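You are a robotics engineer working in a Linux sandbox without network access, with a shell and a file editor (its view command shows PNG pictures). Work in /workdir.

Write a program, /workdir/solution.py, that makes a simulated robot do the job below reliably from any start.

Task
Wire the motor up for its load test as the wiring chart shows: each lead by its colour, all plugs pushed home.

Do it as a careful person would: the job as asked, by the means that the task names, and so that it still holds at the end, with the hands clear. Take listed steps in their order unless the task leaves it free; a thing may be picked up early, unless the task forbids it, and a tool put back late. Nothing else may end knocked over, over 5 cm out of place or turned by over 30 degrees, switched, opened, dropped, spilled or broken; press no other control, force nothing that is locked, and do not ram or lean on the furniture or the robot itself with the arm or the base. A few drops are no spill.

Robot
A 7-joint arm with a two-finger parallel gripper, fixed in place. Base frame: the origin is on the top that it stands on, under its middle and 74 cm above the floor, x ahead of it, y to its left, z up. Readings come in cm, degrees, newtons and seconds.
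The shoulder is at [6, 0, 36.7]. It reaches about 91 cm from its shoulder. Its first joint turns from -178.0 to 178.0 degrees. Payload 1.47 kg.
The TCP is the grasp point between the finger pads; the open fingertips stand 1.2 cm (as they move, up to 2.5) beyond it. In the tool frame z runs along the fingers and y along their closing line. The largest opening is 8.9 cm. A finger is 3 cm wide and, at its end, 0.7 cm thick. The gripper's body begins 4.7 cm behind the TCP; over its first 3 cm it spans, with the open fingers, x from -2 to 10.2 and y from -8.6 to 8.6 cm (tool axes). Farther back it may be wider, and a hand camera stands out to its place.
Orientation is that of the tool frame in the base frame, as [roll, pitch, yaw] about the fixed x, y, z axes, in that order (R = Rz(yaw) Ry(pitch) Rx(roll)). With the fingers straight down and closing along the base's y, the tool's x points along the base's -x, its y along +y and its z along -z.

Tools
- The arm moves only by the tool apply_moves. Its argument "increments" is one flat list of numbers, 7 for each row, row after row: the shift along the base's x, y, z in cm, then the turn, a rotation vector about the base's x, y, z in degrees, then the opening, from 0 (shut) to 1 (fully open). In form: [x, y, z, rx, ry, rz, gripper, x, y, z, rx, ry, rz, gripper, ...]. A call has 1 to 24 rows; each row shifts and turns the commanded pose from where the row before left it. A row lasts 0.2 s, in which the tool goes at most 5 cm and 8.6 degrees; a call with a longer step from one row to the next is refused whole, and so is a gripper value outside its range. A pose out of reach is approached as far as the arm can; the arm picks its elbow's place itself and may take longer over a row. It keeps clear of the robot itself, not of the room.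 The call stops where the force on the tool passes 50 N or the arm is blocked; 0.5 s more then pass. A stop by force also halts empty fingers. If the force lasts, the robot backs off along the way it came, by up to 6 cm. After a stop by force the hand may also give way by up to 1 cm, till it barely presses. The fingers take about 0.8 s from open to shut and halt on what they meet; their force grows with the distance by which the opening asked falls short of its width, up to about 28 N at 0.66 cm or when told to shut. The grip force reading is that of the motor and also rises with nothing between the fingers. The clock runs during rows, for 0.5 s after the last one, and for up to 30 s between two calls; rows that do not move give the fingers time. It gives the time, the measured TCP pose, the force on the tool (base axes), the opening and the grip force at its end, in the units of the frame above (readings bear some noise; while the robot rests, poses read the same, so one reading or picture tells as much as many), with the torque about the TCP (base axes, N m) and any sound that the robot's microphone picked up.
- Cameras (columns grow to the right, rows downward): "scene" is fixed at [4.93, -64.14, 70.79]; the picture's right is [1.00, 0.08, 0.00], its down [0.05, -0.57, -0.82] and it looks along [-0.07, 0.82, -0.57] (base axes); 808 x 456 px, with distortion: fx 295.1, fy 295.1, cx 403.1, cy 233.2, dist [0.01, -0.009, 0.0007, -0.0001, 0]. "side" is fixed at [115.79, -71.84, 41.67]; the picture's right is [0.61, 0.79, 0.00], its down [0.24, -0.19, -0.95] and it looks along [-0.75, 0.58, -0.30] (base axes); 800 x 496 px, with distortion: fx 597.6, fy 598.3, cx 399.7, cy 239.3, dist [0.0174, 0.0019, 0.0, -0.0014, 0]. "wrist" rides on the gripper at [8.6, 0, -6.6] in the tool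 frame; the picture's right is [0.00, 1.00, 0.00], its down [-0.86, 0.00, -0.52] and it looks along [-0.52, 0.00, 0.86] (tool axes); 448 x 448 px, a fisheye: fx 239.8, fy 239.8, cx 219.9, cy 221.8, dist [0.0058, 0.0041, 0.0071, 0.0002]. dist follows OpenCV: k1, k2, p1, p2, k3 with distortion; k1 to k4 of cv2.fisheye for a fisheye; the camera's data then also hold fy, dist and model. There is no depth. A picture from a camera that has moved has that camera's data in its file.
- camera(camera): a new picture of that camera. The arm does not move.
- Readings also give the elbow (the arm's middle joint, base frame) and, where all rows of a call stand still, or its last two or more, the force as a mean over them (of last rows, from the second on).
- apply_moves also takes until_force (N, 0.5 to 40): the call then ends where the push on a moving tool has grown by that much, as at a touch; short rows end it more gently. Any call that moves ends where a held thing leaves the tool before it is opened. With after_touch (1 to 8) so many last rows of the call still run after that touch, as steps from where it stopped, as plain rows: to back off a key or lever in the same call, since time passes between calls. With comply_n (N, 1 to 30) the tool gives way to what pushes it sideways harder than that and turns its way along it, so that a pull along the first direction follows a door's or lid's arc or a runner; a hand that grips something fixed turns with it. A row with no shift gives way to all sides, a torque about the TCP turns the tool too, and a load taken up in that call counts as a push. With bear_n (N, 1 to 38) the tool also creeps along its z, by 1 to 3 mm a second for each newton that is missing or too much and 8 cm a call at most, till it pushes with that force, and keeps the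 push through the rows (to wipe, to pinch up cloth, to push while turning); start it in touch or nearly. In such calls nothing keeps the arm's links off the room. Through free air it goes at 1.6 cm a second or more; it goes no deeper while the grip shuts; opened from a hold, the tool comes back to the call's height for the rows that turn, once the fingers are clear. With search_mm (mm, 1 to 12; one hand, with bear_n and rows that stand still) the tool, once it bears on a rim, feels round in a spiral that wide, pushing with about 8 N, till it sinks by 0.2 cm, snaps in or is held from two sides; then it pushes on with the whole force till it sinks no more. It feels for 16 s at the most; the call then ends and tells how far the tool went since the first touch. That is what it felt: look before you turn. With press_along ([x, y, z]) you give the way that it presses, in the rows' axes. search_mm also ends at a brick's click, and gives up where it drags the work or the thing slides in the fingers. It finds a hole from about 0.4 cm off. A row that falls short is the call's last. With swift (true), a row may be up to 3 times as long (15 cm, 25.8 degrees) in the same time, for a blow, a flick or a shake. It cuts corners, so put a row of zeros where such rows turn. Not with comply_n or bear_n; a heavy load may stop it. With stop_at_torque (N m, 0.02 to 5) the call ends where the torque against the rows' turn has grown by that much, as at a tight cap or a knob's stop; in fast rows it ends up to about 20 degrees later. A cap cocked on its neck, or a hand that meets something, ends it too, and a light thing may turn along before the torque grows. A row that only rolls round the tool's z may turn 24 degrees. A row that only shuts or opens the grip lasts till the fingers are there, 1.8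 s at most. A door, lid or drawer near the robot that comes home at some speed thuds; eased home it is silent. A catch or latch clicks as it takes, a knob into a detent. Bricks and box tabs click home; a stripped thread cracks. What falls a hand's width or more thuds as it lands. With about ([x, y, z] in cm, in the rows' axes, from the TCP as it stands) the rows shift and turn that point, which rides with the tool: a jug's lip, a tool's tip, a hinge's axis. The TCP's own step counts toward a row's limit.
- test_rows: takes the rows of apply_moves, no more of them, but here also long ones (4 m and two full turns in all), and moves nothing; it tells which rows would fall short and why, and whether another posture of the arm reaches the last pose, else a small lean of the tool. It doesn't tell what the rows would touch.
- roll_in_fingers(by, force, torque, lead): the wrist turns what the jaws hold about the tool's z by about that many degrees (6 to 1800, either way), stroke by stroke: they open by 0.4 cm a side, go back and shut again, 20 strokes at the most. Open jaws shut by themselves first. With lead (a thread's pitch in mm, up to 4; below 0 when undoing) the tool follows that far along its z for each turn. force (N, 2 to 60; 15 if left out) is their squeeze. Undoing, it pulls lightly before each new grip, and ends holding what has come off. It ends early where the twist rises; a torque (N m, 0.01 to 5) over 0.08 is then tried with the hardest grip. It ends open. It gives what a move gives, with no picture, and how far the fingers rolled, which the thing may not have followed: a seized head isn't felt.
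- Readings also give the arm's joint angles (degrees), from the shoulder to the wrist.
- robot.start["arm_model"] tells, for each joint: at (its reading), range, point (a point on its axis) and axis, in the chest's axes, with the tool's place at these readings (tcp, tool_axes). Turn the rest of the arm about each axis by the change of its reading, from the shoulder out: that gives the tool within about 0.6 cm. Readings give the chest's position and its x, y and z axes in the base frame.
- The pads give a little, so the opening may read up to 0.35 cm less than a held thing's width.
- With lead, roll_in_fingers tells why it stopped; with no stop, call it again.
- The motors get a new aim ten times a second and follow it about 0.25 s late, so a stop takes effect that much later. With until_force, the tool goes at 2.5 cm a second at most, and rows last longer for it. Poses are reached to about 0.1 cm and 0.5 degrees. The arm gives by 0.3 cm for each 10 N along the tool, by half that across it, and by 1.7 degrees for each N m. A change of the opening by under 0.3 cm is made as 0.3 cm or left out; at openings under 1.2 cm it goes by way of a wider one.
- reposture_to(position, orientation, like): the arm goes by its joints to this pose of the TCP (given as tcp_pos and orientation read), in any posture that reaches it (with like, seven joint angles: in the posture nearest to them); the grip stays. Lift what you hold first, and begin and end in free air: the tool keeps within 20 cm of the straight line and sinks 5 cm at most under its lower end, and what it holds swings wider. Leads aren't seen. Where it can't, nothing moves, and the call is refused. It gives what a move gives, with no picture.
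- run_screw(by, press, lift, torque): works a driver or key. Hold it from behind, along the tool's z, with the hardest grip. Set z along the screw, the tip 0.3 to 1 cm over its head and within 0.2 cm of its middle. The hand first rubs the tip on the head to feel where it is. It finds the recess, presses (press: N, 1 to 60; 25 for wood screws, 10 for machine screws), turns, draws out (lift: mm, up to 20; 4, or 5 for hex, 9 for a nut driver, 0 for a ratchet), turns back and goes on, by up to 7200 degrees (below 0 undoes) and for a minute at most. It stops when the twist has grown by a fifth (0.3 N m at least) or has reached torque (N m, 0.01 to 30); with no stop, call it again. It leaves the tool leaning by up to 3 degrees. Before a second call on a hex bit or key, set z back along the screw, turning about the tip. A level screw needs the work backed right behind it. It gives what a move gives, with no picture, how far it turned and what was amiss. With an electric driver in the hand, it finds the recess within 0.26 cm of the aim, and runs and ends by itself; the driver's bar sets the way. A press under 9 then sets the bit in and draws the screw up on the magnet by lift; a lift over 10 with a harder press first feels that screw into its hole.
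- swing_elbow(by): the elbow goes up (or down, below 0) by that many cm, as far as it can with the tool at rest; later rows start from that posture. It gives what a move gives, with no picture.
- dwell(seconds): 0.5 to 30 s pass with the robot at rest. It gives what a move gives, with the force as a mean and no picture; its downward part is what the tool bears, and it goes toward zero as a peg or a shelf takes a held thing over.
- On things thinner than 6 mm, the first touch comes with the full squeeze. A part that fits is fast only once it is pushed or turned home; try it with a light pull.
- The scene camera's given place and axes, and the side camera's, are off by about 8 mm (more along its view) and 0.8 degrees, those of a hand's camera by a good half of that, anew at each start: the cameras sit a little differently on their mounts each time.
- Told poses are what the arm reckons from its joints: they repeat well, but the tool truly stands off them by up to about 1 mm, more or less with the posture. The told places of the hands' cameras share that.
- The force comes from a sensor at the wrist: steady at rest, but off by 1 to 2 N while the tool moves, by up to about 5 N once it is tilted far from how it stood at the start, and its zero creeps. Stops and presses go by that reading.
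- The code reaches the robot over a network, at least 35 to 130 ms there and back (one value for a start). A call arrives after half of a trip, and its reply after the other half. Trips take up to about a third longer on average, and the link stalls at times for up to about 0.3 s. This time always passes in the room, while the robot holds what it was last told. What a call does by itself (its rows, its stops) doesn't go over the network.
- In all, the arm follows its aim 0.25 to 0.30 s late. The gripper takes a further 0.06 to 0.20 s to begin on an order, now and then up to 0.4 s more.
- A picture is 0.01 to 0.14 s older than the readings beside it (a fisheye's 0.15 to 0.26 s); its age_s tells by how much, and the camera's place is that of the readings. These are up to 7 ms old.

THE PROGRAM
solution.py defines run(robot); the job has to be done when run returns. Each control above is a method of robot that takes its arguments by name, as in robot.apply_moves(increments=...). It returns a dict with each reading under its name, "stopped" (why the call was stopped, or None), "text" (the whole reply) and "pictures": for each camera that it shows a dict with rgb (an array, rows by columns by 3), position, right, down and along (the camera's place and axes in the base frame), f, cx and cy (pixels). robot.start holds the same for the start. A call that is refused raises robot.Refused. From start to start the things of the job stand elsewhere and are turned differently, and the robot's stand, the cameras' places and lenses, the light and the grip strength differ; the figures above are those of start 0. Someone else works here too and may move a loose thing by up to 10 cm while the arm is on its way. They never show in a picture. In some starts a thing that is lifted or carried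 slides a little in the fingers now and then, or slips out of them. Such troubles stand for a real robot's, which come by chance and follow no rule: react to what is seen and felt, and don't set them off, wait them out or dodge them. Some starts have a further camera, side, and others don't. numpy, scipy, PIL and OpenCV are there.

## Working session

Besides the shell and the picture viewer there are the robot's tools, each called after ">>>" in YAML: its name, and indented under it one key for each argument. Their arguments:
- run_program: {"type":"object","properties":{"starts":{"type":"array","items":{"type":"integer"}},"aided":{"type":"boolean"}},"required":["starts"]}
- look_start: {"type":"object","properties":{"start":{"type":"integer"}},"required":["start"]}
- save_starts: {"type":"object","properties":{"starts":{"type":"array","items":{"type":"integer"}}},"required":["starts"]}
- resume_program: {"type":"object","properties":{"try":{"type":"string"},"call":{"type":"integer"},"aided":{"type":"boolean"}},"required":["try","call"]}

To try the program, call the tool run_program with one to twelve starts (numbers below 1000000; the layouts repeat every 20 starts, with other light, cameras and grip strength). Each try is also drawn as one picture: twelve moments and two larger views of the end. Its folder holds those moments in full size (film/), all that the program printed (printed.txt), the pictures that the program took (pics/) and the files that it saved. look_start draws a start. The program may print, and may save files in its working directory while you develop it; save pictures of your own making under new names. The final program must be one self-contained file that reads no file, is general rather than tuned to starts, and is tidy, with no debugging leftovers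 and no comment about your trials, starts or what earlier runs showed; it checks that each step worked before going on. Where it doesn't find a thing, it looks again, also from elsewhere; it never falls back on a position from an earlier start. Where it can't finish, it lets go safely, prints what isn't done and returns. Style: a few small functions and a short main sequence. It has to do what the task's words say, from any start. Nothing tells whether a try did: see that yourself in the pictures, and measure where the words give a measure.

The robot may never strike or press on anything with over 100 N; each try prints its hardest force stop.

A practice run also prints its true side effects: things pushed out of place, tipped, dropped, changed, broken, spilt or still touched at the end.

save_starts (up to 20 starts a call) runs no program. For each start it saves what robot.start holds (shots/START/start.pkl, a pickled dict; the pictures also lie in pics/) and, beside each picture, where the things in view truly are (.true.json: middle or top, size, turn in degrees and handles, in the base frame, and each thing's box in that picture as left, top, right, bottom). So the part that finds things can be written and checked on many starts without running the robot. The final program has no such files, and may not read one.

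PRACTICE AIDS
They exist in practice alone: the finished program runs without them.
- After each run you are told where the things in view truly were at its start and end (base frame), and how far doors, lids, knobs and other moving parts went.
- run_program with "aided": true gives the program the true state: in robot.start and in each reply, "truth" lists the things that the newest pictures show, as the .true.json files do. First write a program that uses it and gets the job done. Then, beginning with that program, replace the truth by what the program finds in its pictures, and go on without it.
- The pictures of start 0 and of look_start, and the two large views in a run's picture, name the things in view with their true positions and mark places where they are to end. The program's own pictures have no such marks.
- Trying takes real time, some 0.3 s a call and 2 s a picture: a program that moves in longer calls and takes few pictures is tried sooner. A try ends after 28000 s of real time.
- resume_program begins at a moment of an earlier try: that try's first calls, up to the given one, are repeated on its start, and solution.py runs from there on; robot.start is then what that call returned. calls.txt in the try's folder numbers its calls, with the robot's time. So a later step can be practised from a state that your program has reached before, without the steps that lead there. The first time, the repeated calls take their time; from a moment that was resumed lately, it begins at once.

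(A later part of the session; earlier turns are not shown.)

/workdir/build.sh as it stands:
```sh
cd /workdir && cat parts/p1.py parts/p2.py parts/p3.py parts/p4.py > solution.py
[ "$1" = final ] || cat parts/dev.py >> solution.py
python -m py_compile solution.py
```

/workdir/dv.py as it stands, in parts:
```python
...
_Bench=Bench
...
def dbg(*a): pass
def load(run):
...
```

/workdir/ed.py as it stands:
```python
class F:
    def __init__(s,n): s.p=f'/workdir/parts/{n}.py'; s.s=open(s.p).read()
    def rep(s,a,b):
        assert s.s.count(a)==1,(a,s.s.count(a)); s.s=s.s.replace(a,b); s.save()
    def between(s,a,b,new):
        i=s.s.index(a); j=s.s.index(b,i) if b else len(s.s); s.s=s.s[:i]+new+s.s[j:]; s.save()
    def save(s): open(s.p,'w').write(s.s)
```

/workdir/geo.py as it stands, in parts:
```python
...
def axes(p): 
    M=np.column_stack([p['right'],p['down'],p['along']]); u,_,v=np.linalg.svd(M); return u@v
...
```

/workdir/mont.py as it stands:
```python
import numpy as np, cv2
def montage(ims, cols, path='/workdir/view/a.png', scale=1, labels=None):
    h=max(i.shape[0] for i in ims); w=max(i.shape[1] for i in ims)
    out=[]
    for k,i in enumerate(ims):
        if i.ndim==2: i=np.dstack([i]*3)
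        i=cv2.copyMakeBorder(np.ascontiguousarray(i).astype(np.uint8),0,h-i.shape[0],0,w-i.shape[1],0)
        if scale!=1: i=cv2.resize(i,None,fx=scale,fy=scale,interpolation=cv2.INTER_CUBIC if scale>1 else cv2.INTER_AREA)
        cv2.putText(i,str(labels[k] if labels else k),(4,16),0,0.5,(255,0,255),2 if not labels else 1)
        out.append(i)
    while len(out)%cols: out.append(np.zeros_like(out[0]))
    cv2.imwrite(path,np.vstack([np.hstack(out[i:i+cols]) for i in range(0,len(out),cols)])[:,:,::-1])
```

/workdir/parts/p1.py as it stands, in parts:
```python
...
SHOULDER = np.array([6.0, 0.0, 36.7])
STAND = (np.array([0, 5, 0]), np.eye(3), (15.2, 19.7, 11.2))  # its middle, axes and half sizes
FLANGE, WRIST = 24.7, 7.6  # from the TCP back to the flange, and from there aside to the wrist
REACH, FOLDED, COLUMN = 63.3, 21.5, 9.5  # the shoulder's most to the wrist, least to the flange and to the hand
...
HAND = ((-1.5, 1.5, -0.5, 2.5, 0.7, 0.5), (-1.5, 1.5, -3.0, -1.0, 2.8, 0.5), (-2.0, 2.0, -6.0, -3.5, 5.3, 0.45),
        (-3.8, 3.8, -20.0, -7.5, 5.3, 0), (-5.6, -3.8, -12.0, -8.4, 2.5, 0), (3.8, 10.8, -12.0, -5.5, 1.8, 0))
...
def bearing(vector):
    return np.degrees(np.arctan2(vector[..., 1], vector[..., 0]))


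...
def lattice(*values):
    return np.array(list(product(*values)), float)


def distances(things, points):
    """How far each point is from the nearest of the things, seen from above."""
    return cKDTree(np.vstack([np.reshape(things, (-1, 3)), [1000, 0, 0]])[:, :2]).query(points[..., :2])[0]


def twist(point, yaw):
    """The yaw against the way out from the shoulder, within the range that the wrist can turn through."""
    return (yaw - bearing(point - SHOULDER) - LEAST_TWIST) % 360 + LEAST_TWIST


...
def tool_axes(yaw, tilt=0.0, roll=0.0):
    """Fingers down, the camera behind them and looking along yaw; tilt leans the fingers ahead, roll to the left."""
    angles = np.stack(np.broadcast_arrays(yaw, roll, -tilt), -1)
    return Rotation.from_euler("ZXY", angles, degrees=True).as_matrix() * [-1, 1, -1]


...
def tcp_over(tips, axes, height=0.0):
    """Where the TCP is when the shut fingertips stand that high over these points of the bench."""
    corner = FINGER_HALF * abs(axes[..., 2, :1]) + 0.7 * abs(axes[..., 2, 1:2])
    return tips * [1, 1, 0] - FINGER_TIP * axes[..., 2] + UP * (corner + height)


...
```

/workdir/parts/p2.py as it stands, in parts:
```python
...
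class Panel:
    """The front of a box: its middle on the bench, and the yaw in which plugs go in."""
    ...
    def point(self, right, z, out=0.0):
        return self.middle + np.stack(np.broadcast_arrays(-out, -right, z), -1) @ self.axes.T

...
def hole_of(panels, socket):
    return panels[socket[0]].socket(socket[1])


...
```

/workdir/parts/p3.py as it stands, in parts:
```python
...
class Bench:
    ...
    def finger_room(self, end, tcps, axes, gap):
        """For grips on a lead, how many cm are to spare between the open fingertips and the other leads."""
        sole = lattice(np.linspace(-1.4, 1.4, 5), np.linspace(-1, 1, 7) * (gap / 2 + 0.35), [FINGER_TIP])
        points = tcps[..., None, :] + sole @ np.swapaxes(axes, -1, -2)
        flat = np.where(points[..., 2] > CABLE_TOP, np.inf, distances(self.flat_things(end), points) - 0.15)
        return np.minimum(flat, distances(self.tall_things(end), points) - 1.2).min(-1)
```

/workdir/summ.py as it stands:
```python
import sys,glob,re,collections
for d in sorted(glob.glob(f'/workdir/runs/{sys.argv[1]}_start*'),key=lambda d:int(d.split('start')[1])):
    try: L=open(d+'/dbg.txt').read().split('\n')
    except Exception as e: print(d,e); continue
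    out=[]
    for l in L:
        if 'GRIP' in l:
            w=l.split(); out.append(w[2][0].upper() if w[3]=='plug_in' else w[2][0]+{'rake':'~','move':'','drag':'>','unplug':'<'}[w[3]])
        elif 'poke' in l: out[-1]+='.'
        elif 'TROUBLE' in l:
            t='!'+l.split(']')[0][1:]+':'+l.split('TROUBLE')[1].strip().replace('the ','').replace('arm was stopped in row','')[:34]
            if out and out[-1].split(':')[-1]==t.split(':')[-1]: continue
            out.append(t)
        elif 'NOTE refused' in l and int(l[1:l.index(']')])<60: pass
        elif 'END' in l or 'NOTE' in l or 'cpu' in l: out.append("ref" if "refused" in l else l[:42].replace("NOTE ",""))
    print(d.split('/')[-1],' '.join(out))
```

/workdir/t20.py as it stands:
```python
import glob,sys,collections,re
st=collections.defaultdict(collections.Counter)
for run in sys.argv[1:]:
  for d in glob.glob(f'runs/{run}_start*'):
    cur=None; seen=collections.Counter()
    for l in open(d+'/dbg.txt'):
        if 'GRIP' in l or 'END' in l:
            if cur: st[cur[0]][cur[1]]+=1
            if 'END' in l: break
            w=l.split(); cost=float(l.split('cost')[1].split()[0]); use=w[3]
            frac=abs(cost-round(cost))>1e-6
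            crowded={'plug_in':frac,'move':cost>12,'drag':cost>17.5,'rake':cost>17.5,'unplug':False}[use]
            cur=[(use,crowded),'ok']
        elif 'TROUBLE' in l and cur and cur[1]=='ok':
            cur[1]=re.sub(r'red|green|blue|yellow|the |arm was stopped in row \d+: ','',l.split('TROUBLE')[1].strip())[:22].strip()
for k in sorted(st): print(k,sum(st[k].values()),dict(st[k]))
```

>>> run_program:
  starts: [60,61,64,65,68,69,71,72,73,75,77,78]

```text
start 60: the program ran to its end; ended at 2245 s after 1047 calls; force stops 0; side effects: none; picture: runs/027_start60/film.png
truly, at the start (base frame, cm): red test lead middle [33.2, -12.0, 0.3]; red test plug middle [18.9, -7.8, 0.7], turned 175.0 degrees; red test plug middle [47.5, -16.2, 0.7], turned 125.0 degrees; yellow test lead middle [70.2, -17.7, 0.6]; yellow test plug middle [58.9, -25.6, 0.7], turned 51.0 degrees; yellow test plug middle [84.6, -14.8, 0.7], turned 157.0 degrees; blue test lead middle [55.0, -15.1, 0.3]; blue test plug middle [26.2, -9.1, 0.7], turned 139.0 degrees; blue test plug middle [83.6, -20.8, 0.7], turned -159.0 degrees; green test lead middle [42.8, -20.8, 0.3]; green test plug middle [9.4, -26.7, 0.7], turned -155.0 degrees; green test plug middle [76.2, -14.8, 0.7], turned 14.0 degrees
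truly, at the end (base frame, cm): red test lead middle [40.0, -16.0, 3.5]; red test plug middle [35.8, -7.8, 4.2], turned 25.0 degrees; red test plug middle [46.8, -7.8, 4.2], turned -155.0 degrees; yellow test lead middle [58.4, -16.2, 3.1]; yellow test plug middle [53.2, -7.8, 4.2], turned 48.0 degrees; yellow test plug middle [64.2, -7.8, 4.2], turned -46.0 degrees; blue test lead middle [50.3, -19.8, 1.8]; blue test plug middle [31.0, -7.8, 4.2], turned 0.0 degrees; blue test plug middle [69.0, -7.8, 4.2], turned -138.0 degrees; green test lead middle [50.1, -20.2, 2.4]; green test plug middle [26.2, -7.8, 4.2], turned 17.0 degrees; green test plug middle [73.8, -7.8, 4.2], turned 123.0 degrees

start 61: the program ran to its end; ended at 1193 s after 550 calls; force stops 0; side effects: none; picture: runs/027_start61/film.png
truly, at the start (base frame, cm): red test lead middle [37.4, -15.2, 0.5]; red test plug middle [23.0, -18.6, 0.7], turned 43.0 degrees; red test plug middle [51.6, -10.6, 0.7], turned 50.0 degrees; yellow test lead middle [55.3, -17.4, 0.5]; yellow test plug middle [40.5, -19.5, 0.7], turned 5.0 degrees; yellow test plug middle [70.0, -15.4, 0.8], turned 93.0 degrees; blue test lead middle [54.6, -19.7, 0.3]; blue test plug middle [25.7, -14.2, 0.7], turned -128.0 degrees; blue test plug middle [83.4, -25.3, 0.7], turned 94.0 degrees; green test lead middle [48.9, -21.1, 0.3]; green test plug middle [15.7, -27.8, 0.7], turned 158.0 degrees; green test plug middle [82.1, -14.4, 0.7], turned 131.0 degrees
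truly, at the end (base frame, cm): red test lead middle [41.2, -14.4, 2.4]; red test plug middle [35.8, -7.8, 4.2], turned 43.0 degrees; red test plug middle [46.8, -7.8, 4.2], turned -42.0 degrees; yellow test lead middle [59.8, -16.0, 3.4]; yellow test plug middle [53.2, -7.8, 4.2], turned 76.0 degrees; yellow test plug middle [64.2, -7.8, 4.2], turned -178.0 degrees; blue test lead middle [52.8, -18.4, 1.6]; blue test plug middle [31.0, -7.8, 4.2], turned 141.0 degrees; blue test plug middle [69.0, -7.8, 4.2], turned -160.0 degrees; green test lead middle [49.2, -19.8, 1.4]; green test plug middle [26.2, -7.8, 4.2], turned 63.0 degrees; green test plug middle [73.8, -7.8, 4.2], turned -150.0 degrees

start 64: the program ran to its end; ended at 1101 s after 513 calls; force stops 0; side effects: none; picture: runs/027_start64/film.png
truly, at the start (base frame, cm): red test lead middle [32.3, -21.1, 0.3]; red test plug middle [17.6, -23.0, 0.7], turned -158.0 degrees; red test plug middle [47.1, -19.1, 0.7], turned 147.0 degrees; yellow test lead middle [69.4, -23.1, 0.3]; yellow test plug middle [54.5, -24.8, 0.7], turned -137.0 degrees; yellow test plug middle [84.1, -21.4, 0.7], turned 174.0 degrees; blue test lead middle [47.6, -22.7, 0.3]; blue test plug middle [18.9, -28.9, 0.7], turned -162.0 degrees; blue test plug middle [76.3, -16.5, 0.7], turned 174.0 degrees; green test lead middle [38.3, -33.2, 0.3]; green test plug middle [4.4, -32.0, 0.7], turned -149.0 degrees; green test plug middle [72.2, -34.4, 0.7], turned -159.0 degrees
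truly, at the end (base frame, cm): red test lead middle [40.1, -21.0, 3.3]; red test plug middle [35.8, -12.8, 4.2], turned -62.0 degrees; red test plug middle [46.8, -12.8, 4.2], turned -118.0 degrees; yellow test lead middle [59.8, -21.0, 3.3]; yellow test plug middle [53.2, -12.8, 4.2], turned 81.0 degrees; yellow test plug middle [64.2, -12.8, 4.2], turned -117.0 degrees; blue test lead middle [48.0, -22.3, 1.7]; blue test plug middle [31.0, -12.8, 4.2], turned 20.0 degrees; blue test plug middle [69.0, -12.8, 4.2], turned -129.0 degrees; green test lead middle [49.7, -25.8, 1.4]; green test plug middle [26.2, -12.8, 4.2], turned 22.0 degrees; green test plug middle [73.8, -12.8, 4.2], turned -172.0 degrees

start 65: the program ran to its end; ended at 1428 s after 662 calls; force stops 0; side effects: none; picture: runs/027_start65/film.png
truly, at the start (base frame, cm): red test lead middle [37.8, -25.7, 0.5]; red test plug middle [24.0, -20.4, 0.7], turned -22.0 degrees; red test plug middle [52.1, -28.0, 0.7], turned 10.0 degrees; yellow test lead middle [69.3, -14.8, 0.4]; yellow test plug middle [54.9, -19.4, 0.7], turned 167.0 degrees; yellow test plug middle [83.4, -10.5, 0.7], turned 151.0 degrees; blue test lead middle [52.7, -31.4, 0.3]; blue test plug middle [23.3, -31.4, 0.7], turned -168.0 degrees; blue test plug middle [82.1, -31.4, 0.7], turned 167.0 degrees; green test lead middle [39.9, -25.7, 0.3]; green test plug middle [6.1, -26.9, 0.7], turned 127.0 degrees; green test plug middle [73.8, -25.7, 0.7], turned -113.0 degrees
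truly, at the end (base frame, cm): red test lead middle [42.2, -20.9, 2.8]; red test plug middle [35.8, -12.8, 4.2], turned -95.0 degrees; red test plug middle [46.8, -12.8, 4.2], turned 46.0 degrees; yellow test lead middle [58.6, -21.0, 3.7]; yellow test plug middle [53.2, -12.8, 4.2], turned 92.0 degrees; yellow test plug middle [64.2, -12.8, 4.2], turned -24.0 degrees; blue test lead middle [50.4, -24.6, 1.6]; blue test plug middle [31.0, -12.8, 4.2], turned 63.0 degrees; blue test plug middle [69.0, -12.8, 4.2], turned -112.0 degrees; green test lead middle [48.2, -23.8, 1.7]; green test plug middle [26.2, -12.8, 4.2], turned 72.0 degrees; green test plug middle [73.8, -12.8, 4.2], turned 179.0 degrees

start 68: the program ran to its end; ended at 1605 s after 714 calls; force stops 0; side effects: none; picture: runs/027_start68/film.png
truly, at the start (base frame, cm): red test lead middle [40.8, -12.7, 0.5]; red test plug middle [26.5, -16.2, 0.7], turned 135.0 degrees; red test plug middle [54.9, -7.8, 0.7], turned 172.0 degrees; yellow test lead middle [64.0, -9.5, 0.3]; yellow test plug middle [49.1, -10.7, 0.7], turned -134.0 degrees; yellow test plug middle [78.8, -8.3, 0.7], turned -174.0 degrees; blue test lead middle [49.3, -12.6, 0.3]; blue test plug middle [19.9, -12.1, 0.7], turned -178.0 degrees; blue test plug middle [78.7, -13.1, 0.7], turned -175.0 degrees; green test lead middle [42.2, -22.4, 0.3]; green test plug middle [8.3, -23.6, 0.7], turned -145.0 degrees; green test plug middle [76.0, -21.2, 0.7], turned -155.0 degrees
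truly, at the end (base frame, cm): red test lead middle [40.1, -16.0, 3.4]; red test plug middle [35.8, -7.8, 4.2], turned 78.0 degrees; red test plug middle [46.8, -7.8, 4.2], turned -139.0 degrees; yellow test lead middle [60.0, -15.9, 3.1]; yellow test plug middle [53.2, -7.8, 4.2], turned 50.0 degrees; yellow test plug middle [64.2, -7.8, 4.2], turned -167.0 degrees; blue test lead middle [50.9, -17.2, 1.3]; blue test plug middle [31.0, -7.8, 4.2], turned 30.0 degrees; blue test plug middle [69.0, -7.8, 4.2], turned -176.0 degrees; green test lead middle [49.4, -20.7, 1.5]; green test plug middle [26.2, -7.8, 4.2], turned -51.0 degrees; green test plug middle [73.8, -7.8, 4.2], turned -139.0 degrees

start 69: the program ran to its end; ended at 1324 s after 603 calls; force stops 0; side effects: none; picture: runs/027_start69/film.png
truly, at the start (base frame, cm): red test lead middle [41.7, -8.0, 0.3]; red test plug middle [27.1, -11.2, 0.7], turned -153.0 degrees; red test plug middle [56.2, -4.8, 0.7], turned 152.0 degrees; yellow test lead middle [61.0, -7.4, 0.3]; yellow test plug middle [46.1, -7.7, 0.7], turned -143.0 degrees; yellow test plug middle [75.9, -7.1, 0.7], turned 169.0 degrees; blue test lead middle [51.4, -19.9, 0.3]; blue test plug middle [22.1, -21.5, 0.7], turned -171.0 degrees; blue test plug middle [80.8, -18.3, 0.7], turned 165.0 degrees; green test lead middle [54.6, -15.1, 0.3]; green test plug middle [20.7, -15.6, 0.7], turned -146.0 degrees; green test plug middle [88.5, -14.6, 0.7], turned -156.0 degrees
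truly, at the end (base frame, cm): red test lead middle [40.2, -11.1, 3.4]; red test plug middle [35.8, -2.8, 4.2], turned 57.0 degrees; red test plug middle [46.8, -2.8, 4.2], turned 119.0 degrees; yellow test lead middle [59.9, -11.0, 3.3]; yellow test plug middle [53.2, -2.8, 4.2], turned 91.0 degrees; yellow test plug middle [64.2, -2.8, 4.2], turned -120.0 degrees; blue test lead middle [51.5, -14.9, 1.6]; blue test plug middle [31.0, -2.8, 4.2], turned 42.0 degrees; blue test plug middle [69.0, -2.8, 4.2], turned -119.0 degrees; green test lead middle [50.5, -15.6, 1.4]; green test plug middle [26.2, -2.8, 4.2], turned 60.0 degrees; green test plug middle [73.8, -2.8, 4.2], turned -81.0 degrees

start 71: the program ran to its end; ended at 2301 s after 986 calls; force stops 0; side effects: none; picture: runs/027_start71/film.png
truly, at the start (base frame, cm): red test lead middle [32.4, -19.0, 0.4]; red test plug middle [17.6, -20.8, 0.7], turned 162.0 degrees; red test plug middle [47.3, -17.2, 0.7], turned 8.0 degrees; yellow test lead middle [72.8, -10.1, 0.3]; yellow test plug middle [57.9, -11.8, 0.7], turned -141.0 degrees; yellow test plug middle [87.2, -7.1, 0.7], turned -156.0 degrees; blue test lead middle [57.9, -15.8, 0.3]; blue test plug middle [29.2, -10.8, 0.7], turned -126.0 degrees; blue test plug middle [86.6, -21.8, 0.7], turned 41.0 degrees; green test lead middle [41.3, -17.6, 0.4]; green test plug middle [7.6, -19.8, 0.7], turned -152.0 degrees; green test plug middle [74.8, -15.9, 0.7], turned 5.0 degrees
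truly, at the end (base frame, cm): red test lead middle [40.5, -15.8, 2.5]; red test plug middle [35.8, -7.8, 4.2], turned 23.0 degrees; red test plug middle [46.8, -7.8, 4.2], turned -101.0 degrees; yellow test lead middle [59.4, -16.2, 3.2]; yellow test plug middle [53.2, -7.9, 4.2], turned 166.0 degrees; yellow test plug middle [64.2, -7.8, 4.2], turned -21.0 degrees; blue test lead middle [52.1, -17.8, 1.6]; blue test plug middle [31.0, -7.8, 4.2], turned 15.0 degrees; blue test plug middle [69.0, -7.8, 4.2], turned -170.0 degrees; green test lead middle [47.8, -18.1, 1.9]; green test plug middle [26.2, -7.8, 4.2], turned 4.0 degrees; green test plug middle [73.8, -7.8, 4.2], turned -116.0 degrees

start 72: the program ran to its end; ended at 1260 s after 590 calls; force stops 0; side effects: none; picture: runs/027_start72/film.png
truly, at the start (base frame, cm): red test lead middle [41.1, -4.3, 0.3]; red test plug middle [27.4, -10.4, 0.7], turned -141.0 degrees; red test plug middle [54.7, 1.7, 0.7], turned 163.0 degrees; yellow test lead middle [73.3, -5.4, 0.3]; yellow test plug middle [59.2, -10.4, 0.7], turned -124.0 degrees; yellow test plug middle [87.3, -0.4, 0.7], turned -173.0 degrees; blue test lead middle [37.7, -13.3, 0.3]; blue test plug middle [8.4, -15.2, 0.7], turned -171.0 degrees; blue test plug middle [67.1, -11.5, 0.7], turned 165.0 degrees; green test lead middle [40.9, -20.9, 0.3]; green test plug middle [7.0, -20.6, 0.7], turned -147.0 degrees; green test plug middle [74.8, -21.2, 0.7], turned -157.0 degrees
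truly, at the end (base frame, cm): red test lead middle [40.1, -6.0, 3.6]; red test plug middle [35.8, 2.2, 4.2], turned 46.0 degrees; red test plug middle [46.8, 2.2, 4.2], turned 156.0 degrees; yellow test lead middle [59.9, -6.0, 3.3]; yellow test plug middle [53.2, 2.2, 4.2], turned 85.0 degrees; yellow test plug middle [64.2, 2.2, 4.2], turned 110.0 degrees; blue test lead middle [50.8, -8.3, 1.4]; blue test plug middle [31.0, 2.2, 4.2], turned 21.0 degrees; blue test plug middle [69.0, 2.2, 4.2], turned -152.0 degrees; green test lead middle [49.7, -10.7, 1.5]; green test plug middle [26.2, 2.2, 4.2], turned 175.0 degrees; green test plug middle [73.8, 2.2, 4.2], turned -88.0 degrees

start 73: the program ran to its end; ended at 1435 s after 659 calls; force stops 0; side effects: none; picture: runs/027_start73/film.png
truly, at the start (base frame, cm): red test lead middle [37.1, -14.2, 0.4]; red test plug middle [23.3, -8.9, 0.7], turned -154.0 degrees; red test plug middle [51.6, -17.6, 1.0], turned 96.0 degrees; yellow test lead middle [57.9, -17.8, 0.3]; yellow test plug middle [44.2, -22.8, 0.7], turned -117.0 degrees; yellow test plug middle [72.5, -14.8, 0.7], turned 169.0 degrees; blue test lead middle [46.2, -15.5, 0.3]; blue test plug middle [17.4, -21.2, 0.7], turned -170.0 degrees; blue test plug middle [75.0, -9.8, 0.7], turned -178.0 degrees; green test lead middle [41.6, -32.5, 0.3]; green test plug middle [7.7, -31.6, 0.7], turned -148.0 degrees; green test plug middle [75.4, -33.4, 0.7], turned -158.0 degrees
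truly, at the end (base frame, cm): red test lead middle [40.1, -15.2, 2.3]; red test plug middle [35.8, -7.8, 4.2], turned 12.0 degrees; red test plug middle [46.8, -7.8, 4.2], turned -174.0 degrees; yellow test lead middle [57.9, -16.1, 3.7]; yellow test plug middle [53.2, -7.8, 4.2], turned -14.0 degrees; yellow test plug middle [64.2, -7.8, 4.2], turned 0.0 degrees; blue test lead middle [52.8, -17.0, 1.5]; blue test plug middle [31.0, -7.8, 4.2], turned 156.0 degrees; blue test plug middle [69.0, -7.8, 4.2], turned -111.0 degrees; green test lead middle [49.8, -20.9, 1.5]; green test plug middle [26.2, -7.8, 4.2], turned 25.0 degrees; green test plug middle [73.8, -7.8, 4.2], turned -124.0 degrees

start 75: the program ran to its end; ended at 1325 s after 595 calls; force stops 0; side effects: none; picture: runs/027_start75/film.png
truly, at the start (base frame, cm): red test lead middle [30.6, -16.5, 0.3]; red test plug middle [16.2, -20.1, 0.7], turned -151.0 degrees; red test plug middle [45.1, -13.0, 0.7], turned 153.0 degrees; yellow test lead middle [73.7, -10.9, 0.3]; yellow test plug middle [59.2, -14.4, 0.7], turned -130.0 degrees; yellow test plug middle [88.1, -7.3, 0.7], turned -179.0 degrees; blue test lead middle [49.3, -20.2, 0.3]; blue test plug middle [20.4, -25.6, 0.7], turned -164.0 degrees; blue test plug middle [78.2, -14.9, 0.7], turned 172.0 degrees; green test lead middle [43.4, -28.2, 0.3]; green test plug middle [9.5, -30.3, 0.7], turned -143.0 degrees; green test plug middle [77.2, -26.2, 0.7], turned -153.0 degrees
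truly, at the end (base frame, cm): red test lead middle [40.1, -16.0, 3.3]; red test plug middle [35.8, -7.8, 4.2], turned 55.0 degrees; red test plug middle [46.8, -7.8, 4.2], turned -170.0 degrees; yellow test lead middle [59.9, -16.0, 3.4]; yellow test plug middle [53.2, -7.8, 4.2], turned -179.0 degrees; yellow test plug middle [64.2, -7.8, 4.2], turned -169.0 degrees; blue test lead middle [50.8, -19.7, 1.4]; blue test plug middle [31.0, -7.8, 4.2], turned 135.0 degrees; blue test plug middle [69.0, -7.8, 4.2], turned -140.0 degrees; green test lead middle [49.8, -20.9, 1.5]; green test plug middle [26.2, -7.8, 4.2], turned 96.0 degrees; green test plug middle [73.8, -7.8, 4.2], turned -112.0 degrees

start 77: the program ran to its end; ended at 1831 s after 808 calls; force stops 0; side effects: none; picture: runs/027_start77/film.png
truly, at the start (base frame, cm): red test lead middle [29.8, -11.7, 0.3]; red test plug middle [15.1, -12.9, 0.7], turned 158.0 degrees; red test plug middle [44.5, -8.4, 0.7], turned 167.0 degrees; yellow test lead middle [55.7, -17.2, 0.3]; yellow test plug middle [41.1, -19.8, 0.7], turned -134.0 degrees; yellow test plug middle [70.4, -14.6, 0.7], turned 178.0 degrees; blue test lead middle [43.0, -13.5, 0.3]; blue test plug middle [13.7, -16.7, 0.7], turned -169.0 degrees; blue test plug middle [72.2, -10.1, 0.7], turned -175.0 degrees; green test lead middle [42.7, -30.5, 0.3]; green test plug middle [8.8, -29.5, 0.7], turned -148.0 degrees; green test plug middle [76.6, -31.5, 0.7], turned -158.0 degrees
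truly, at the end (base frame, cm): red test lead middle [40.0, -16.0, 3.4]; red test plug middle [35.8, -7.8, 4.2], turned 16.0 degrees; red test plug middle [46.8, -7.8, 4.2], turned -169.0 degrees; yellow test lead middle [59.8, -16.0, 3.3]; yellow test plug middle [53.2, -7.8, 4.2], turned 63.0 degrees; yellow test plug middle [64.2, -7.8, 4.2], turned -144.0 degrees; blue test lead middle [50.8, -16.9, 1.8]; blue test plug middle [31.0, -7.8, 4.2], turned 118.0 degrees; blue test plug middle [69.0, -7.8, 4.2], turned -64.0 degrees; green test lead middle [49.8, -20.9, 1.5]; green test plug middle [26.2, -7.8, 4.2], turned 36.0 degrees; green test plug middle [73.8, -7.8, 4.2], turned -113.0 degrees

start 78: the program ran to its end; ended at 1881 s after 830 calls; force stops 0; side effects: none; picture: runs/027_start78/film.png
truly, at the start (base frame, cm): red test lead middle [32.6, -13.3, 0.3]; red test plug middle [18.7, -18.0, 0.7], turned 151.0 degrees; red test plug middle [46.5, -8.9, 0.7], turned 31.0 degrees; yellow test lead middle [74.9, -10.2, 0.3]; yellow test plug middle [61.2, -15.9, 0.7], turned -124.0 degrees; yellow test plug middle [88.7, -4.5, 0.7], turned -167.0 degrees; blue test lead middle [46.3, -10.9, 0.3]; blue test plug middle [17.1, -13.3, 0.7], turned 118.0 degrees; blue test plug middle [75.6, -8.7, 0.7], turned -140.0 degrees; green test lead middle [49.9, -22.7, 0.3]; green test plug middle [16.0, -21.6, 0.7], turned -148.0 degrees; green test plug middle [83.8, -23.8, 0.7], turned -158.0 degrees
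truly, at the end (base frame, cm): red test lead middle [39.8, -15.5, 2.4]; red test plug middle [35.8, -7.8, 4.2], turned 29.0 degrees; red test plug middle [46.8, -7.8, 4.2], turned -157.0 degrees; yellow test lead middle [59.9, -15.9, 3.1]; yellow test plug middle [53.2, -7.8, 4.2], turned 174.0 degrees; yellow test plug middle [64.2, -7.8, 4.2], turned -90.0 degrees; blue test lead middle [50.9, -19.8, 1.7]; blue test plug middle [31.0, -7.8, 4.2], turned -180.0 degrees; blue test plug middle [69.0, -7.8, 4.2], turned -148.0 degrees; green test lead middle [49.1, -19.9, 1.4]; green test plug middle [26.2, -7.8, 4.2], turned 39.0 degrees; green test plug middle [73.8, -7.8, 4.2], turned 172.0 degrees
```

```bash
cd /workdir; cp solution.py v7dev.py; python summ.py 027; python t20.py 027; grep -h PLANE runs/027_start*/dbg.txt | tr '\n' ' '
```

```text
027_start60 ref b~ r> r> r> R. R. Y !294:yellow lead does not lie as it see y g> Y. Y. b B....... !569:blue plug did not go in b b B. B.... g> g> G. g> !855:lead is caught g> G !903:fingers did not get all way down g> G !961:green plug did not go in g G. [1044] END 8 short 0.13 cpu 139
027_start61 ref r~ R. r R. y> Y. Y. B. b B. G ref. G. [546] END 8 short 0.07 cpu 59
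027_start64 ref b> R. R. y Y. Y. B. B. G. G. [510] END 8 short 0.09 cpu 43
027_start65 ref b> y~ y> R !186: 2: held thing left tool; commande r r R. r R. Y. y Y. B. B. G. G. [659] END 8 short 0.11 cpu 60
027_start68 ref r~ !105:fingers did not get all way down r> y~ b> y~ y> r> b~ Y. R. y> y> !410:fingers did not get all way down Y. r R. B. B. G. G. [711] END 8 short 0.13 cpu 97
027_start69 ref r~ y> g> R. r R. y> Y. y Y. B. B. G. G. [600] END 8 short 0.12 cpu 51
027_start71 ref y~ b~ b> y~ g> y~ y> y~ y> !291:fingers did not get all way down y> g> r g> R. R. Y. Y. B. b g !664:fingers did not get all way down g~ !684:lead is caught g~ g~ !725:lead is caught g~ g !766:fingers did not get all way down g~ B. g~ !854:lead is caught g G. G. [983] END 8 short 0.12 cpu 175
027_start72 ref r~ b> g> R. R. Y. Y. B !356: 2: held thing left tool; commande B. b B. G.... G. [587] END 8 short 0.1 cpu 51
027_start73 ref r> b> y> y> !186:fingers did not get all way down y> !206:fingers did not get all way down r R.. r R. Y. y Y. B. B. G. G. [656] END 8 short 0.08 cpu 74
027_start75 ref y~ y~ y> R. R. Y. y !307: 8: arm was blocked (forearm on so y> y Y. B. B. G. G. [592] END 8 short 0.13 cpu 45
027_start77 ref r~ r~ r> b~ y> b> r> R.. b> R. y> b> b> Y. b> Y. b> B. b B. G. G. [805] END 8 short 0.12 cpu 115
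027_start78 ref r~ b~ y> b~ b~ b> R. R. Y. b> b~ Y. b> b~ b~ b~ b~ b> B. b B. G. g G. [827] END 8 short 0.08 cpu 107
('drag', False) 53 {'ok': 48, 'lead is caught': 1, 'fingers did not get al': 4}
('move', False) 25 {'ok': 24, 'arm was blocked (forea': 1}
('move', True) 4 {'ok': 2, 'fingers did not get al': 2}
('plug_in', False) 97 {'ok': 92, 'lead does not lie as': 1, 'plug did not go in': 2, 'held thing left tool;': 2}
('plug_in', True) 5 {'fingers did not get al': 1, 'ok': 4}
('rake', False) 29 {'ok': 27, 'fingers did not get al': 1, 'lead is caught': 1}
('rake', True) 5 {'ok': 3, 'lead is caught': 2}
[44] PLANE [-0.05, -0.06, -0.06, -0.05] [39] PLANE [-0.03, -0.03, -0.03, -0.04] [43] PLANE [-0.02, -0.02, -0.01, -0.04] [43] PLANE [-0.06, -0.08, -0.09, -0.07] [39] PLANE [-0.1, -0.1, -0.09, -0.09] [39] PLANE [-0.03, -0.01, 0.01, -0.01] [39] PLANE [-0.0, -0.02, -0.05, -0.06] [40] PLANE [-0.06, -0.07, -0.09, -0.08] [39] PLANE [-0.09, -0.09, -0.09, -0.07] [39] PLANE [-0.08, -0.08, -0.09, -0.08] [39] PLANE [0.0, 0.01, 0.01, -0.0] [39] PLANE [-0.07, -0.07, -0.06, -0.05] 
```

```bash
cd /workdir; grep -B3 "blocked" runs/027_start75/dbg.txt | cut -c1-330; python calls.py 027_start75 298 310 | cut -c1-130; cat jt.py | head -20; python jt.py 027_start75 299 310; grep -B2 -A3 "refused" runs/027_start61/dbg.txt | tail -6| cut -c1-200; grep -l "blocked" runs/0{16,18,19,23,26,27}_start*/dbg.txt
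```

```text
[299]   fit plugs_in_sockets yellow [-0.07, 0.0, -0.0, 0.54, -0.01] 0.02
[299] GRIP yellow move ('meter', 'OUT') cost 3.95 [44.68, -18.75, 3.01] [158.43, -35.0, 0.0] n 3
[305]   fit aim yellow [-0.04, 0.02, -0.0, -1.66, -0.0] 0.01
[307] TROUBLE the arm was stopped in row 8: the arm was blocked (forearm on something outside); the commanded pose is now the measured one
298 dwell 1 [0 0 0]  -> [28.66, -11.5, 20.02] [ 90 -10   0] F [-0.6, 0.3, 0.8] g 2.32 
300 apply_ 3 [0. 0. 0.]  -> [28.66, -11.5, 20.02] [ 90 -10   0] F [-0.4, 0.2, 0.5] g 2.32 
301 apply_ 2 [0.  0.  6.9] 10 -> [28.6, -11.5, 26.88] [ 90 -10   0] F [-0.5, 0.2, 0.6] g 2.32 
302 repost 1 [0 0 0]  -> [44.71, -18.77, 26.9] [158 -35   0] F [-0.8, -0.2, 1.8] g 2.32 
303 apply_ 5 [ -0.03   0.02 -17.97] 8 -> [44.65, -18.78, 9.0] [158 -35   0] F [-1.0, 0.5, 1.8] g 2.32 
304 dwell 1 [0 0 0]  -> [44.64, -18.76, 8.99] [158 -35   0] F [-0.6, 0.6, 1.6] g 2.32 
306 apply_ 2 [ 0.06 -0.05 -4.56] 5 -> [44.75, -18.78, 4.42] [157 -35   0] F [-0.8, 0.4, 1.8] g 2.32 
307 apply_ 8 [-0.05 -0.03 -1.49] 3 -> [44.79, -18.98, 3.44] [157 -36   0] F [-1.0, 0.6, 1.6] g 2.32 stopped in row 8: the arm was 
308 apply_ 6 [ 0.    0.   23.48] 5 -> [44.79, -18.94, 26.93] [157 -36   0] F [-0.9, 1.0, 1.9] g 2.32 
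309 repost 1 [0 0 0]  -> [49.11, -11.47, 26.99] [ 90 -10   0] F [-0.4, 0.2, 0.8] g 2.32 
310 apply_ 2 [-0.02 -0.01 -7.07] 8 -> [49.09, -11.52, 19.92] [ 90 -10   0] F [-0.6, 0.2, 0.6] g 2.32 
import sys
from dv import *
LOG,KEEP,panels,pics=load(sys.argv[1])
for n,name,k,r in LOG:
    if int(sys.argv[2])<=n<=int(sys.argv[3]) and name=='apply_moves':
        print(n,len(k['increments'])//7,np.round(r['tcp_pos'],1).tolist(),np.round(r['orientation']).astype(int).tolist(),'J',np.round(r['joint angles']).astype(int).tolist(),'E',np.round(r['elbow']).astype(int).tolist(),'F',r['contact_force'],r['finger_gap'],(r['stopped'] or '')[:70],r.get('heard',''))
300 3 [28.7, -11.5, 20.0] [180, -10, -90] J [-27, -36, 7, 172, -8, 40, 75] E [-5, 6, 63] F [-0.4, 0.2, 0.5] 2.32  
301 2 [28.6, -11.5, 26.9] [180, -10, -90] J [-20, -46, 1, 165, -10, 58, 76] E [-10, 6, 61] F [-0.5, 0.2, 0.6] 2.32  
303 5 [44.6, -18.8, 9.0] [-180, -35, -22] J [109, -41, -132, 156, 26, -46, -44] E [17, -19, 57] F [-1.0, 0.5, 1.8] 2.32  
306 2 [44.8, -18.8, 4.4] [180, -35, -23] J [114, -53, -138, 151, 24, -53, -45] E [20, -22, 51] F [-0.8, 0.4, 1.8] 2.32  
307 8 [44.8, -19.0, 3.4] [180, -36, -23] J [113, -56, -139, 150, 21, -55, -46] E [20, -23, 50] F [-1.0, 0.6, 1.6] 2.32 stopped in row 8: the arm was blocked (forearm on something outside);  
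308 6 [44.8, -18.9, 26.9] [-180, -36, -23] J [-36, -16, 18, 158, 47, 1, -40] E [4, 3, 66] F [-0.9, 1.0, 1.9] 2.32  
310 2 [49.1, -11.5, 19.9] [180, -10, -90] J [-19, 6, 8, 134, -17, 40, 91] E [14, -2, 65] F [-0.6, 0.2, 0.6] 2.32  
[461]   fit plugs_in_sockets yellow [0.01, 0.03, 0.0, 0.09, -0.01] 0.02
[461] GRIP green plug_in ('supply', 'E') cost 0 [17.26, -27.48, 2.93] [194.32, 17.0, 0.0] n 6
[463] NOTE refused reposture_to [19.65, -33.31, 27.02] it found no way there; nothing moved
[467]   fit aim green [-0.12, -0.02, 0.0, -2.65, -0.0] 0.04
[470]   gap 1.33
[476]   fit insert green [0.0, 0.08, -0.05, -0.0, 1.67] 0.01
runs/018_start12/dbg.txt
runs/023_start23/dbg.txt
runs/027_start75/dbg.txt
```

```bash
cd /workdir; python - <<'E'
from ed import F
f=F('p1')
f.between('def reach_room(','def tcp_over(','''def wrist_of(tcps, axes):
    """Where the wrist is for poses of the hand."""
    flanges = tcps - FLANGE * axes[..., 2]
    inward = np.cross(axes[..., 2], np.cross(SHOULDER - flanges, axes[..., 2]))
    return flanges + WRIST * inward / np.linalg.norm(inward, axis=-1, keepdims=True)


def reach_room(tcps, axes):
    """For poses of the hand, how many cm are to spare before the arm is stretched, folded or twisted too far."""
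    stretch, turn = np.linalg.norm(wrist_of(tcps, axes) - SHOULDER, axis=-1), twist(tcps, bearing(-axes[..., 0]))
    fold = distances(SHOULDER, tcps - FLANGE * axes[..., 2])
    return np.min([REACH - stretch, fold - FOLDED, (turn - 6) / 10, (325 - turn) / 10], 0)


''')
f.rep('''FLANGE, WRIST = 24.7, 7.6  # from the TCP back to the flange, and from there aside to the wrist
''','''FLANGE, WRIST, WRIST_RADIUS = 24.7, 7.6, 7.0  # from the TCP back to the flange, and from there aside to the wrist
''')
f=F('p3')
f.between('    def arm_room(','    def finger_room(','''    def clearance(self, points):
        """How far the points are from the boxes, the plugs in them and the robot's stand."""
        blocks = [(box.point(0, 0, -10), box.axes, (10.3, box.width / 2 + 0.3, 16)) for box in self.panels.values()]
        blocks += [(self.row.point(0, 0, -11), self.row.axes, (10.3, 29, 16)), STAND]
        blocks += [(hole_of(self.panels, socket), self.row.axes, (6, 1.2, 1.2)) for socket in self.plugged]
        return np.min([(abs((points - middle) @ frame) - half).max(-1) for middle, frame, half in blocks], 0)

    def arm_room(self, tcps, axes, gap):
        """For poses of the hand, how many cm are to spare round it and the wrist, and in the arm's reach."""
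        hand = np.vstack([lattice(np.linspace(x0, x1, 4), np.linspace(-1, 1, 7) * (half + growth * gap), (z0, z1))
                          for x0, x1, z0, z1, half, growth in HAND])
        points = tcps[..., None, :] + hand @ np.swapaxes(axes, -1, -2)
        return np.min([self.clearance(points).min(-1), self.clearance(wrist_of(tcps, axes)) - WRIST_RADIUS,
                       distances(SHOULDER, points).min(-1) - COLUMN, reach_room(tcps, axes)], 0)

''')
E
sh build.sh; cat > t25.py <<'E'
from dv import *
import re
rows=[]
for d in sorted(glob.glob('runs/02[367]_start*')):
    KEEP=pickle.load(open(d+'/log.pkl','rb'))[1]
    b=_Bench.__new__(_Bench); b.panels={n:Panel(n,*v) for n,v in KEEP['panels'].items()}; b.row=b.panels['meter']; b.plugged={}
    for l in open(d+'/dbg.txt'):
        if 'GRIP' in l:
            tcp,ln=[np.array(eval(x)) for x in re.findall(r'\[[-\d., e]+\]',l)[1:3]]
            ax=tool_axes(*ln); w=wrist_of(tcp,ax)
            rows.append((float(b.clearance(w)),d[5:],l.split()[0],l.split()[3],tcp.round().tolist(),ln.round().tolist(),w.round().tolist()))
rows.sort(); print(len(rows),sum(r[0]<7 for r in rows),sum(r[0]<8 for r in rows))
for r in rows[:14]: print(round(r[0],1),*r[1:])
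E
python t25.py; grep -B2 blocked runs/018_start12/dbg.txt runs/023_start23/dbg.txt | cut -c1-260
```

```text
runs/018_start12/dbg.txt-[398]   push 0.03 [-2.7, 0.19, -0.93] [0.01, -0.0, -0.0] 
runs/018_start12/dbg.txt-[399]   push 0.26 [-4.25, -0.95, -4.72] [-0.07, -0.0, -0.02] 
runs/018_start12/dbg.txt:[400] TROUBLE the arm was stopped: stopped in row 1: the arm was blocked (arm near the robot's body); the commanded pose is now the measured one
--
runs/023_start23/dbg.txt-[220] GRIP red rake ('supply', 'L') cost 13.18 [29.26, -17.07, 2.6] [134.95, -20.0, -42.0] n 0
runs/023_start23/dbg.txt-[222] NOTE refused reposture_to [27.84, -18.48, 26.97] it found no way there; nothing moved
runs/023_start23/dbg.txt:[231] TROUBLE the arm was stopped in row 3: the arm was blocked (arm near the robot's body); the commanded pose is now the measured oneTraceback (most recent call last):
  File "/workdir/t25.py", line 6, in <module>
    b=_Bench.__new__(_Bench); b.panels={n:Panel(n,*v) for n,v in KEEP['panels'].items()}; b.row=b.panels['meter']; b.plugged={}
      ^^^^^^
NameError: name '_Bench' is not defined. Did you mean: 'Bench'?
```

```bash
cd /workdir; sed -i 's/_Bench.__new__(_Bench)/Bench.__new__(Bench)/' t25.py; python t25.py; python jt.py 023_start23 222 232 | cut -c1-150
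```

```text
689 1 4
3.0 027_start75 [299] move [45.0, -19.0, 3.0] [158.0, -35.0, 0.0] [26.0, -10.0, 19.0]
7.6 027_start71 [866] move [70.0, -19.0, 3.0] [158.0, -20.0, 0.0] [55.0, -14.0, 24.0]
7.8 026_start42 [777] move [59.0, -53.0, 3.0] [134.0, -20.0, 0.0] [48.0, -41.0, 24.0]
7.9 026_start56 [798] move [69.0, -24.0, 3.0] [-6.0, 20.0, 0.0] [54.0, -20.0, 24.0]
8.4 026_start56 [483] plug_in [75.0, -23.0, 3.0] [-9.0, 17.0, 0.0] [61.0, -19.0, 24.0]
8.4 026_start26 [297] plug_in [82.0, -12.0, 3.0] [1.0, 17.0, 0.0] [67.0, -10.0, 24.0]
8.4 027_start61 [258] plug_in [75.0, -14.0, 3.0] [-0.0, 17.0, 0.0] [60.0, -12.0, 24.0]
8.4 023_start21 [216] plug_in [75.0, -14.0, 3.0] [1.0, 17.0, 0.0] [61.0, -12.0, 24.0]
8.4 027_start75 [459] plug_in [77.0, -17.0, 3.0] [0.0, 17.0, 0.0] [63.0, -15.0, 24.0]
8.4 023_start20 [358] plug_in [76.0, -17.0, 3.0] [1.0, 17.0, 0.0] [61.0, -15.0, 24.0]
8.5 023_start39 [310] plug_in [64.0, -10.0, 3.0] [10.0, 17.0, 0.0] [49.0, -9.0, 25.0]
8.6 023_start21 [481] plug_in [81.0, -15.0, 3.0] [11.0, 17.0, 0.0] [66.0, -14.0, 25.0]
8.6 023_start30 [533] plug_in [77.0, -20.0, 3.0] [6.0, 17.0, 0.0] [63.0, -19.0, 25.0]
8.6 027_start61 [502] plug_in [81.0, -15.0, 3.0] [12.0, 17.0, 0.0] [66.0, -14.0, 25.0]
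222 2 [26.5, -14.4, 27.0] [-180, -10, -135] J [-42, -41, 14, 161, 0, 62, 104] E [-5, 11, 62] F [-0.6, -0.5, -0.2] 0.0  
223 18 [26.6, -14.5, 27.0] [180, -10, -135] J [-42, -41, 14, 161, 0, 62, 103] E [-5, 11, 62] F [-0.5, -0.1, -0.3] 0.0  
224 18 [26.6, -14.5, 27.0] [-180, -10, -135] J [-42, -42, 14, 161, 0, 62, 104] E [-5, 11, 62] F [0.0, -0.4, -0.1] 0.0  
225 18 [26.6, -14.5, 27.0] [-180, -10, -135] J [-42, -42, 14, 161, 0, 62, 104] E [-5, 11, 62] F [-0.1, -0.6, 0.0] 0.0  
226 24 [26.7, -14.6, 25.7] [-178, -11, -130] J [-54, -46, 28, 164, 10, 58, 91] E [-3, 16, 60] F [-0.2, -0.8, -0.3] 0.0  
227 24 [26.7, -14.6, 25.4] [-177, -10, -130] J [-54, -47, 29, 165, 12, 57, 89] E [-3, 16, 60] F [0.1, -0.2, -0.2] 0.0  
228 24 [26.7, -14.6, 25.3] [-177, -10, -129] J [-54, -47, 29, 165, 12, 56, 89] E [-3, 16, 60] F [-0.4, -0.6, 0.0] 0.0  
229 24 [26.7, -14.6, 25.2] [-177, -10, -129] J [-54, -47, 29, 166, 12, 56, 89] E [-3, 16, 60] F [-0.3, -0.6, -0.3] 0.0  
230 24 [26.7, -14.6, 25.2] [-177, -10, -129] J [-54, -47, 29, 166, 12, 56, 89] E [-3, 16, 60] F [-0.3, -0.7, -0.1] 0.0  
231 4 [26.7, -14.6, 25.2] [-177, -10, -129] J [-54, -47, 29, 166, 12, 56, 89] E [-3, 16, 60] F [-0.4, -0.4, -0.1] 0.0 stopped in row 3: the arm was bl
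232 1 [26.7, -14.6, 25.3] [-177, -10, -129] J [-54, -47, 29, 165, 12, 56, 89] E [-3, 16, 60] F [-0.3, -0.6, -0.5] 0.0  
```

```bash
cd /workdir; python - <<'E'
from ed import F
f=F('p1')
f.rep('''FLANGE, WRIST, WRIST_RADIUS = 24.7, 7.6, 7.0  # from the TCP back to the flange, and from there aside to the wrist
''','''FLANGE, WRIST = 24.7, 7.6  # from the TCP back to the flange, and from there aside to the wrist
WRIST_RADIUS = 7.0
''')
f.rep('''"""Goes through free air to the pose, in a posture with the elbow on top; that is taken up clear of the body."""''',
'''"""Takes up a posture with the elbow on top, well clear of the robot's body, and goes on to the pose."""''')
E
sh build.sh final; awk 'length>120{print FILENAME": "FNR}' solution.py; python -m pyflakes solution.py 2>&1 | head; grep -n -i "dbg\|pickle\|open(\|truth\|start [0-9]\|TODO" solution.py; wc -l solution.py; sed -n '/^def feel_bench/,/^def measure_panels/p;/^def press_in/,/^def plug_in/p;/^def wire_up/,$p' solution.py; cp solution.py v8final.py
```

```text
python3.13: No module named pyflakes
1005 solution.py
def feel_bench(arm, panels):
    """Touches the bare bench between the leads, so that the arm can count its heights from there."""
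    row, axes, touches = panels["meter"], tool_axes(panels["meter"].yaw), []
    arm.set_gap(0)
    for right, out in TOUCHES:
        arm.travel(row.point(right, 14, out), axes)
        bench = Bench(panels, [arm.look()], {})
        spots = tcp_over(row.point(right, 0, out) + lattice(range(-3, 4), range(-3, 4), [0]), axes)
        leads = np.vstack(list(bench.cable.values()))
        spot = spots[np.minimum(distances(leads, spots) - 2, 3 * bench.arm_room(spots, axes, 0)).argmax()]
        if not arm.go(spot + 2 * UP, axes, until_force=5) and arm.shift(-4 * UP, stride=0.15, until_force=3):
            touches.append(arm.position - FINGER_TIP * UP)
        arm.shift(CARRY_Z * UP)
    arm.set_gap(FULL_GAP)
    if len(touches) < 3:
        raise Trouble("the bench was not felt")
    touches = np.array(touches)
    arm.bench_plane += np.linalg.lstsq(touches * [1, 1, 0] + UP, touches[:, 2], rcond=None)[0]


def measure_panels(arm, panels):
def press_in(arm, hole, ahead, pin):
    """Pushes the pin at the hole, giving way to the side, and tells how deep it seems; backs off unless it snapped."""
    arm.rows([], hold=3)
    start, rest, rest_torque = arm.position, np.array(arm.reply["mean force"]), np.array(arm.reply["ft_torque"])
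    force, moment, arm.heard = np.zeros(3), np.zeros(3), ""
    for _ in range(24):
        push = -force @ ahead
        step = (-push / 26 if "snap" in arm.heard else 0.3) * ahead + 0.03 * (force + push * ahead)
        turn = np.clip(8 * (moment - (moment @ ahead) * ahead), -1.5, 1.5)
        arm.rows([np.r_[step, turn]], hold=2, about=(hole - arm.position).tolist())
        force = arm.reply["mean force"] - rest
        moment = arm.reply["ft_torque"] - rest_torque - np.cross(hole + 0.4 * ahead - arm.position, force) / 100
        depth = (arm.position + arm.axes @ pin - hole) @ ahead
        if "snap" in arm.heard:
            if -force @ ahead < 5:
                break
        elif -force @ ahead > np.interp(depth, (0.15, 0.6), (9, 28)) or depth > PLUG_PIN + 0.8:
            break
    if "snap" not in arm.heard:
        arm.shift(((start - arm.position) @ ahead + force @ ahead / 12) * ahead, stride=0.6)
    return depth


def insert(arm, bench, end):
    """Sees how the plug sits in the fingers, then feels for the socket until the plug snaps home."""
    hole, frame = hole_of(bench.panels, end.socket), bench.panels[end.socket[0]].axes
    picture, (front, level), ahead = arm.look(), held_plug(arm.position, arm.axes), frame[:, 0]
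    (_, left, up, _, pitch), misfit = fit_plug(picture, bench.row, end.colour, front, level, [0.002, 0.3, 1, 0.01, 20])
    # The picture tells the height less well than the fingers do, so a small rise counts only in part.
    rise = up - 0.65 * np.clip(up, -0.3, 0.3) + PLUG_PIN * np.radians(pitch)
    if misfit > 0.25 or abs(rise) > 0.7 or not -12 < pitch < 9:
        return False
    pin = (front + level @ [PLUG_PIN, 0.85 * left, rise] - arm.position) @ arm.axes
    # The pin starts a degree up, as the arm gives by that much under the push.
    axes = tool_axes(bearing(ahead), TILT + 1 - min(0.6 * pitch, 4), lean(arm.position, arm.axes)[2])
    for aside, above in POKES:
        carry(arm, hole + frame @ [-0.5, aside, above] - axes @ pin, axes)
        slid_back = press_in(arm, hole, ahead, pin) > PLUG_PIN + 0.6
        if slid_back or "snap" in arm.heard:
            break
    return "snap" in arm.heard


def plug_in(arm, bench, grip):
def wire_up(arm, panels):
    """Looks and takes the next grip until there is none; gives the sockets in which no plug is home."""
    tried, snapped, missing = [], set(), SOCKETS
    for grips_left in range(MOST_GRIPS, -1, -1):
        with reported():
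            bench, grip = look_over(arm, panels, tried, snapped)
            missing = bench.missing
            if not grip or not grips_left:
                break
            tried.append(grip)
            snapped.discard(grip.end.socket)
            grip.use(arm, bench, grip)
            if grip.use is plug_in:
                snapped.add(grip.end.socket)
        with reported():
            let_go(arm)
    return missing


def run(robot):
    arm, missing = Arm(robot), SOCKETS
    with reported():
        panels = find_panels(arm)
        missing = wire_up(arm, panels)
        arm.travel(panels["meter"].point(0, 30, 15), tool_axes(panels["meter"].yaw))
    for box, label in missing:
        print(f"Not done: no plug is home in socket {label} of the {box}.")
    if not missing:
        print("All eight plugs are home.")
```

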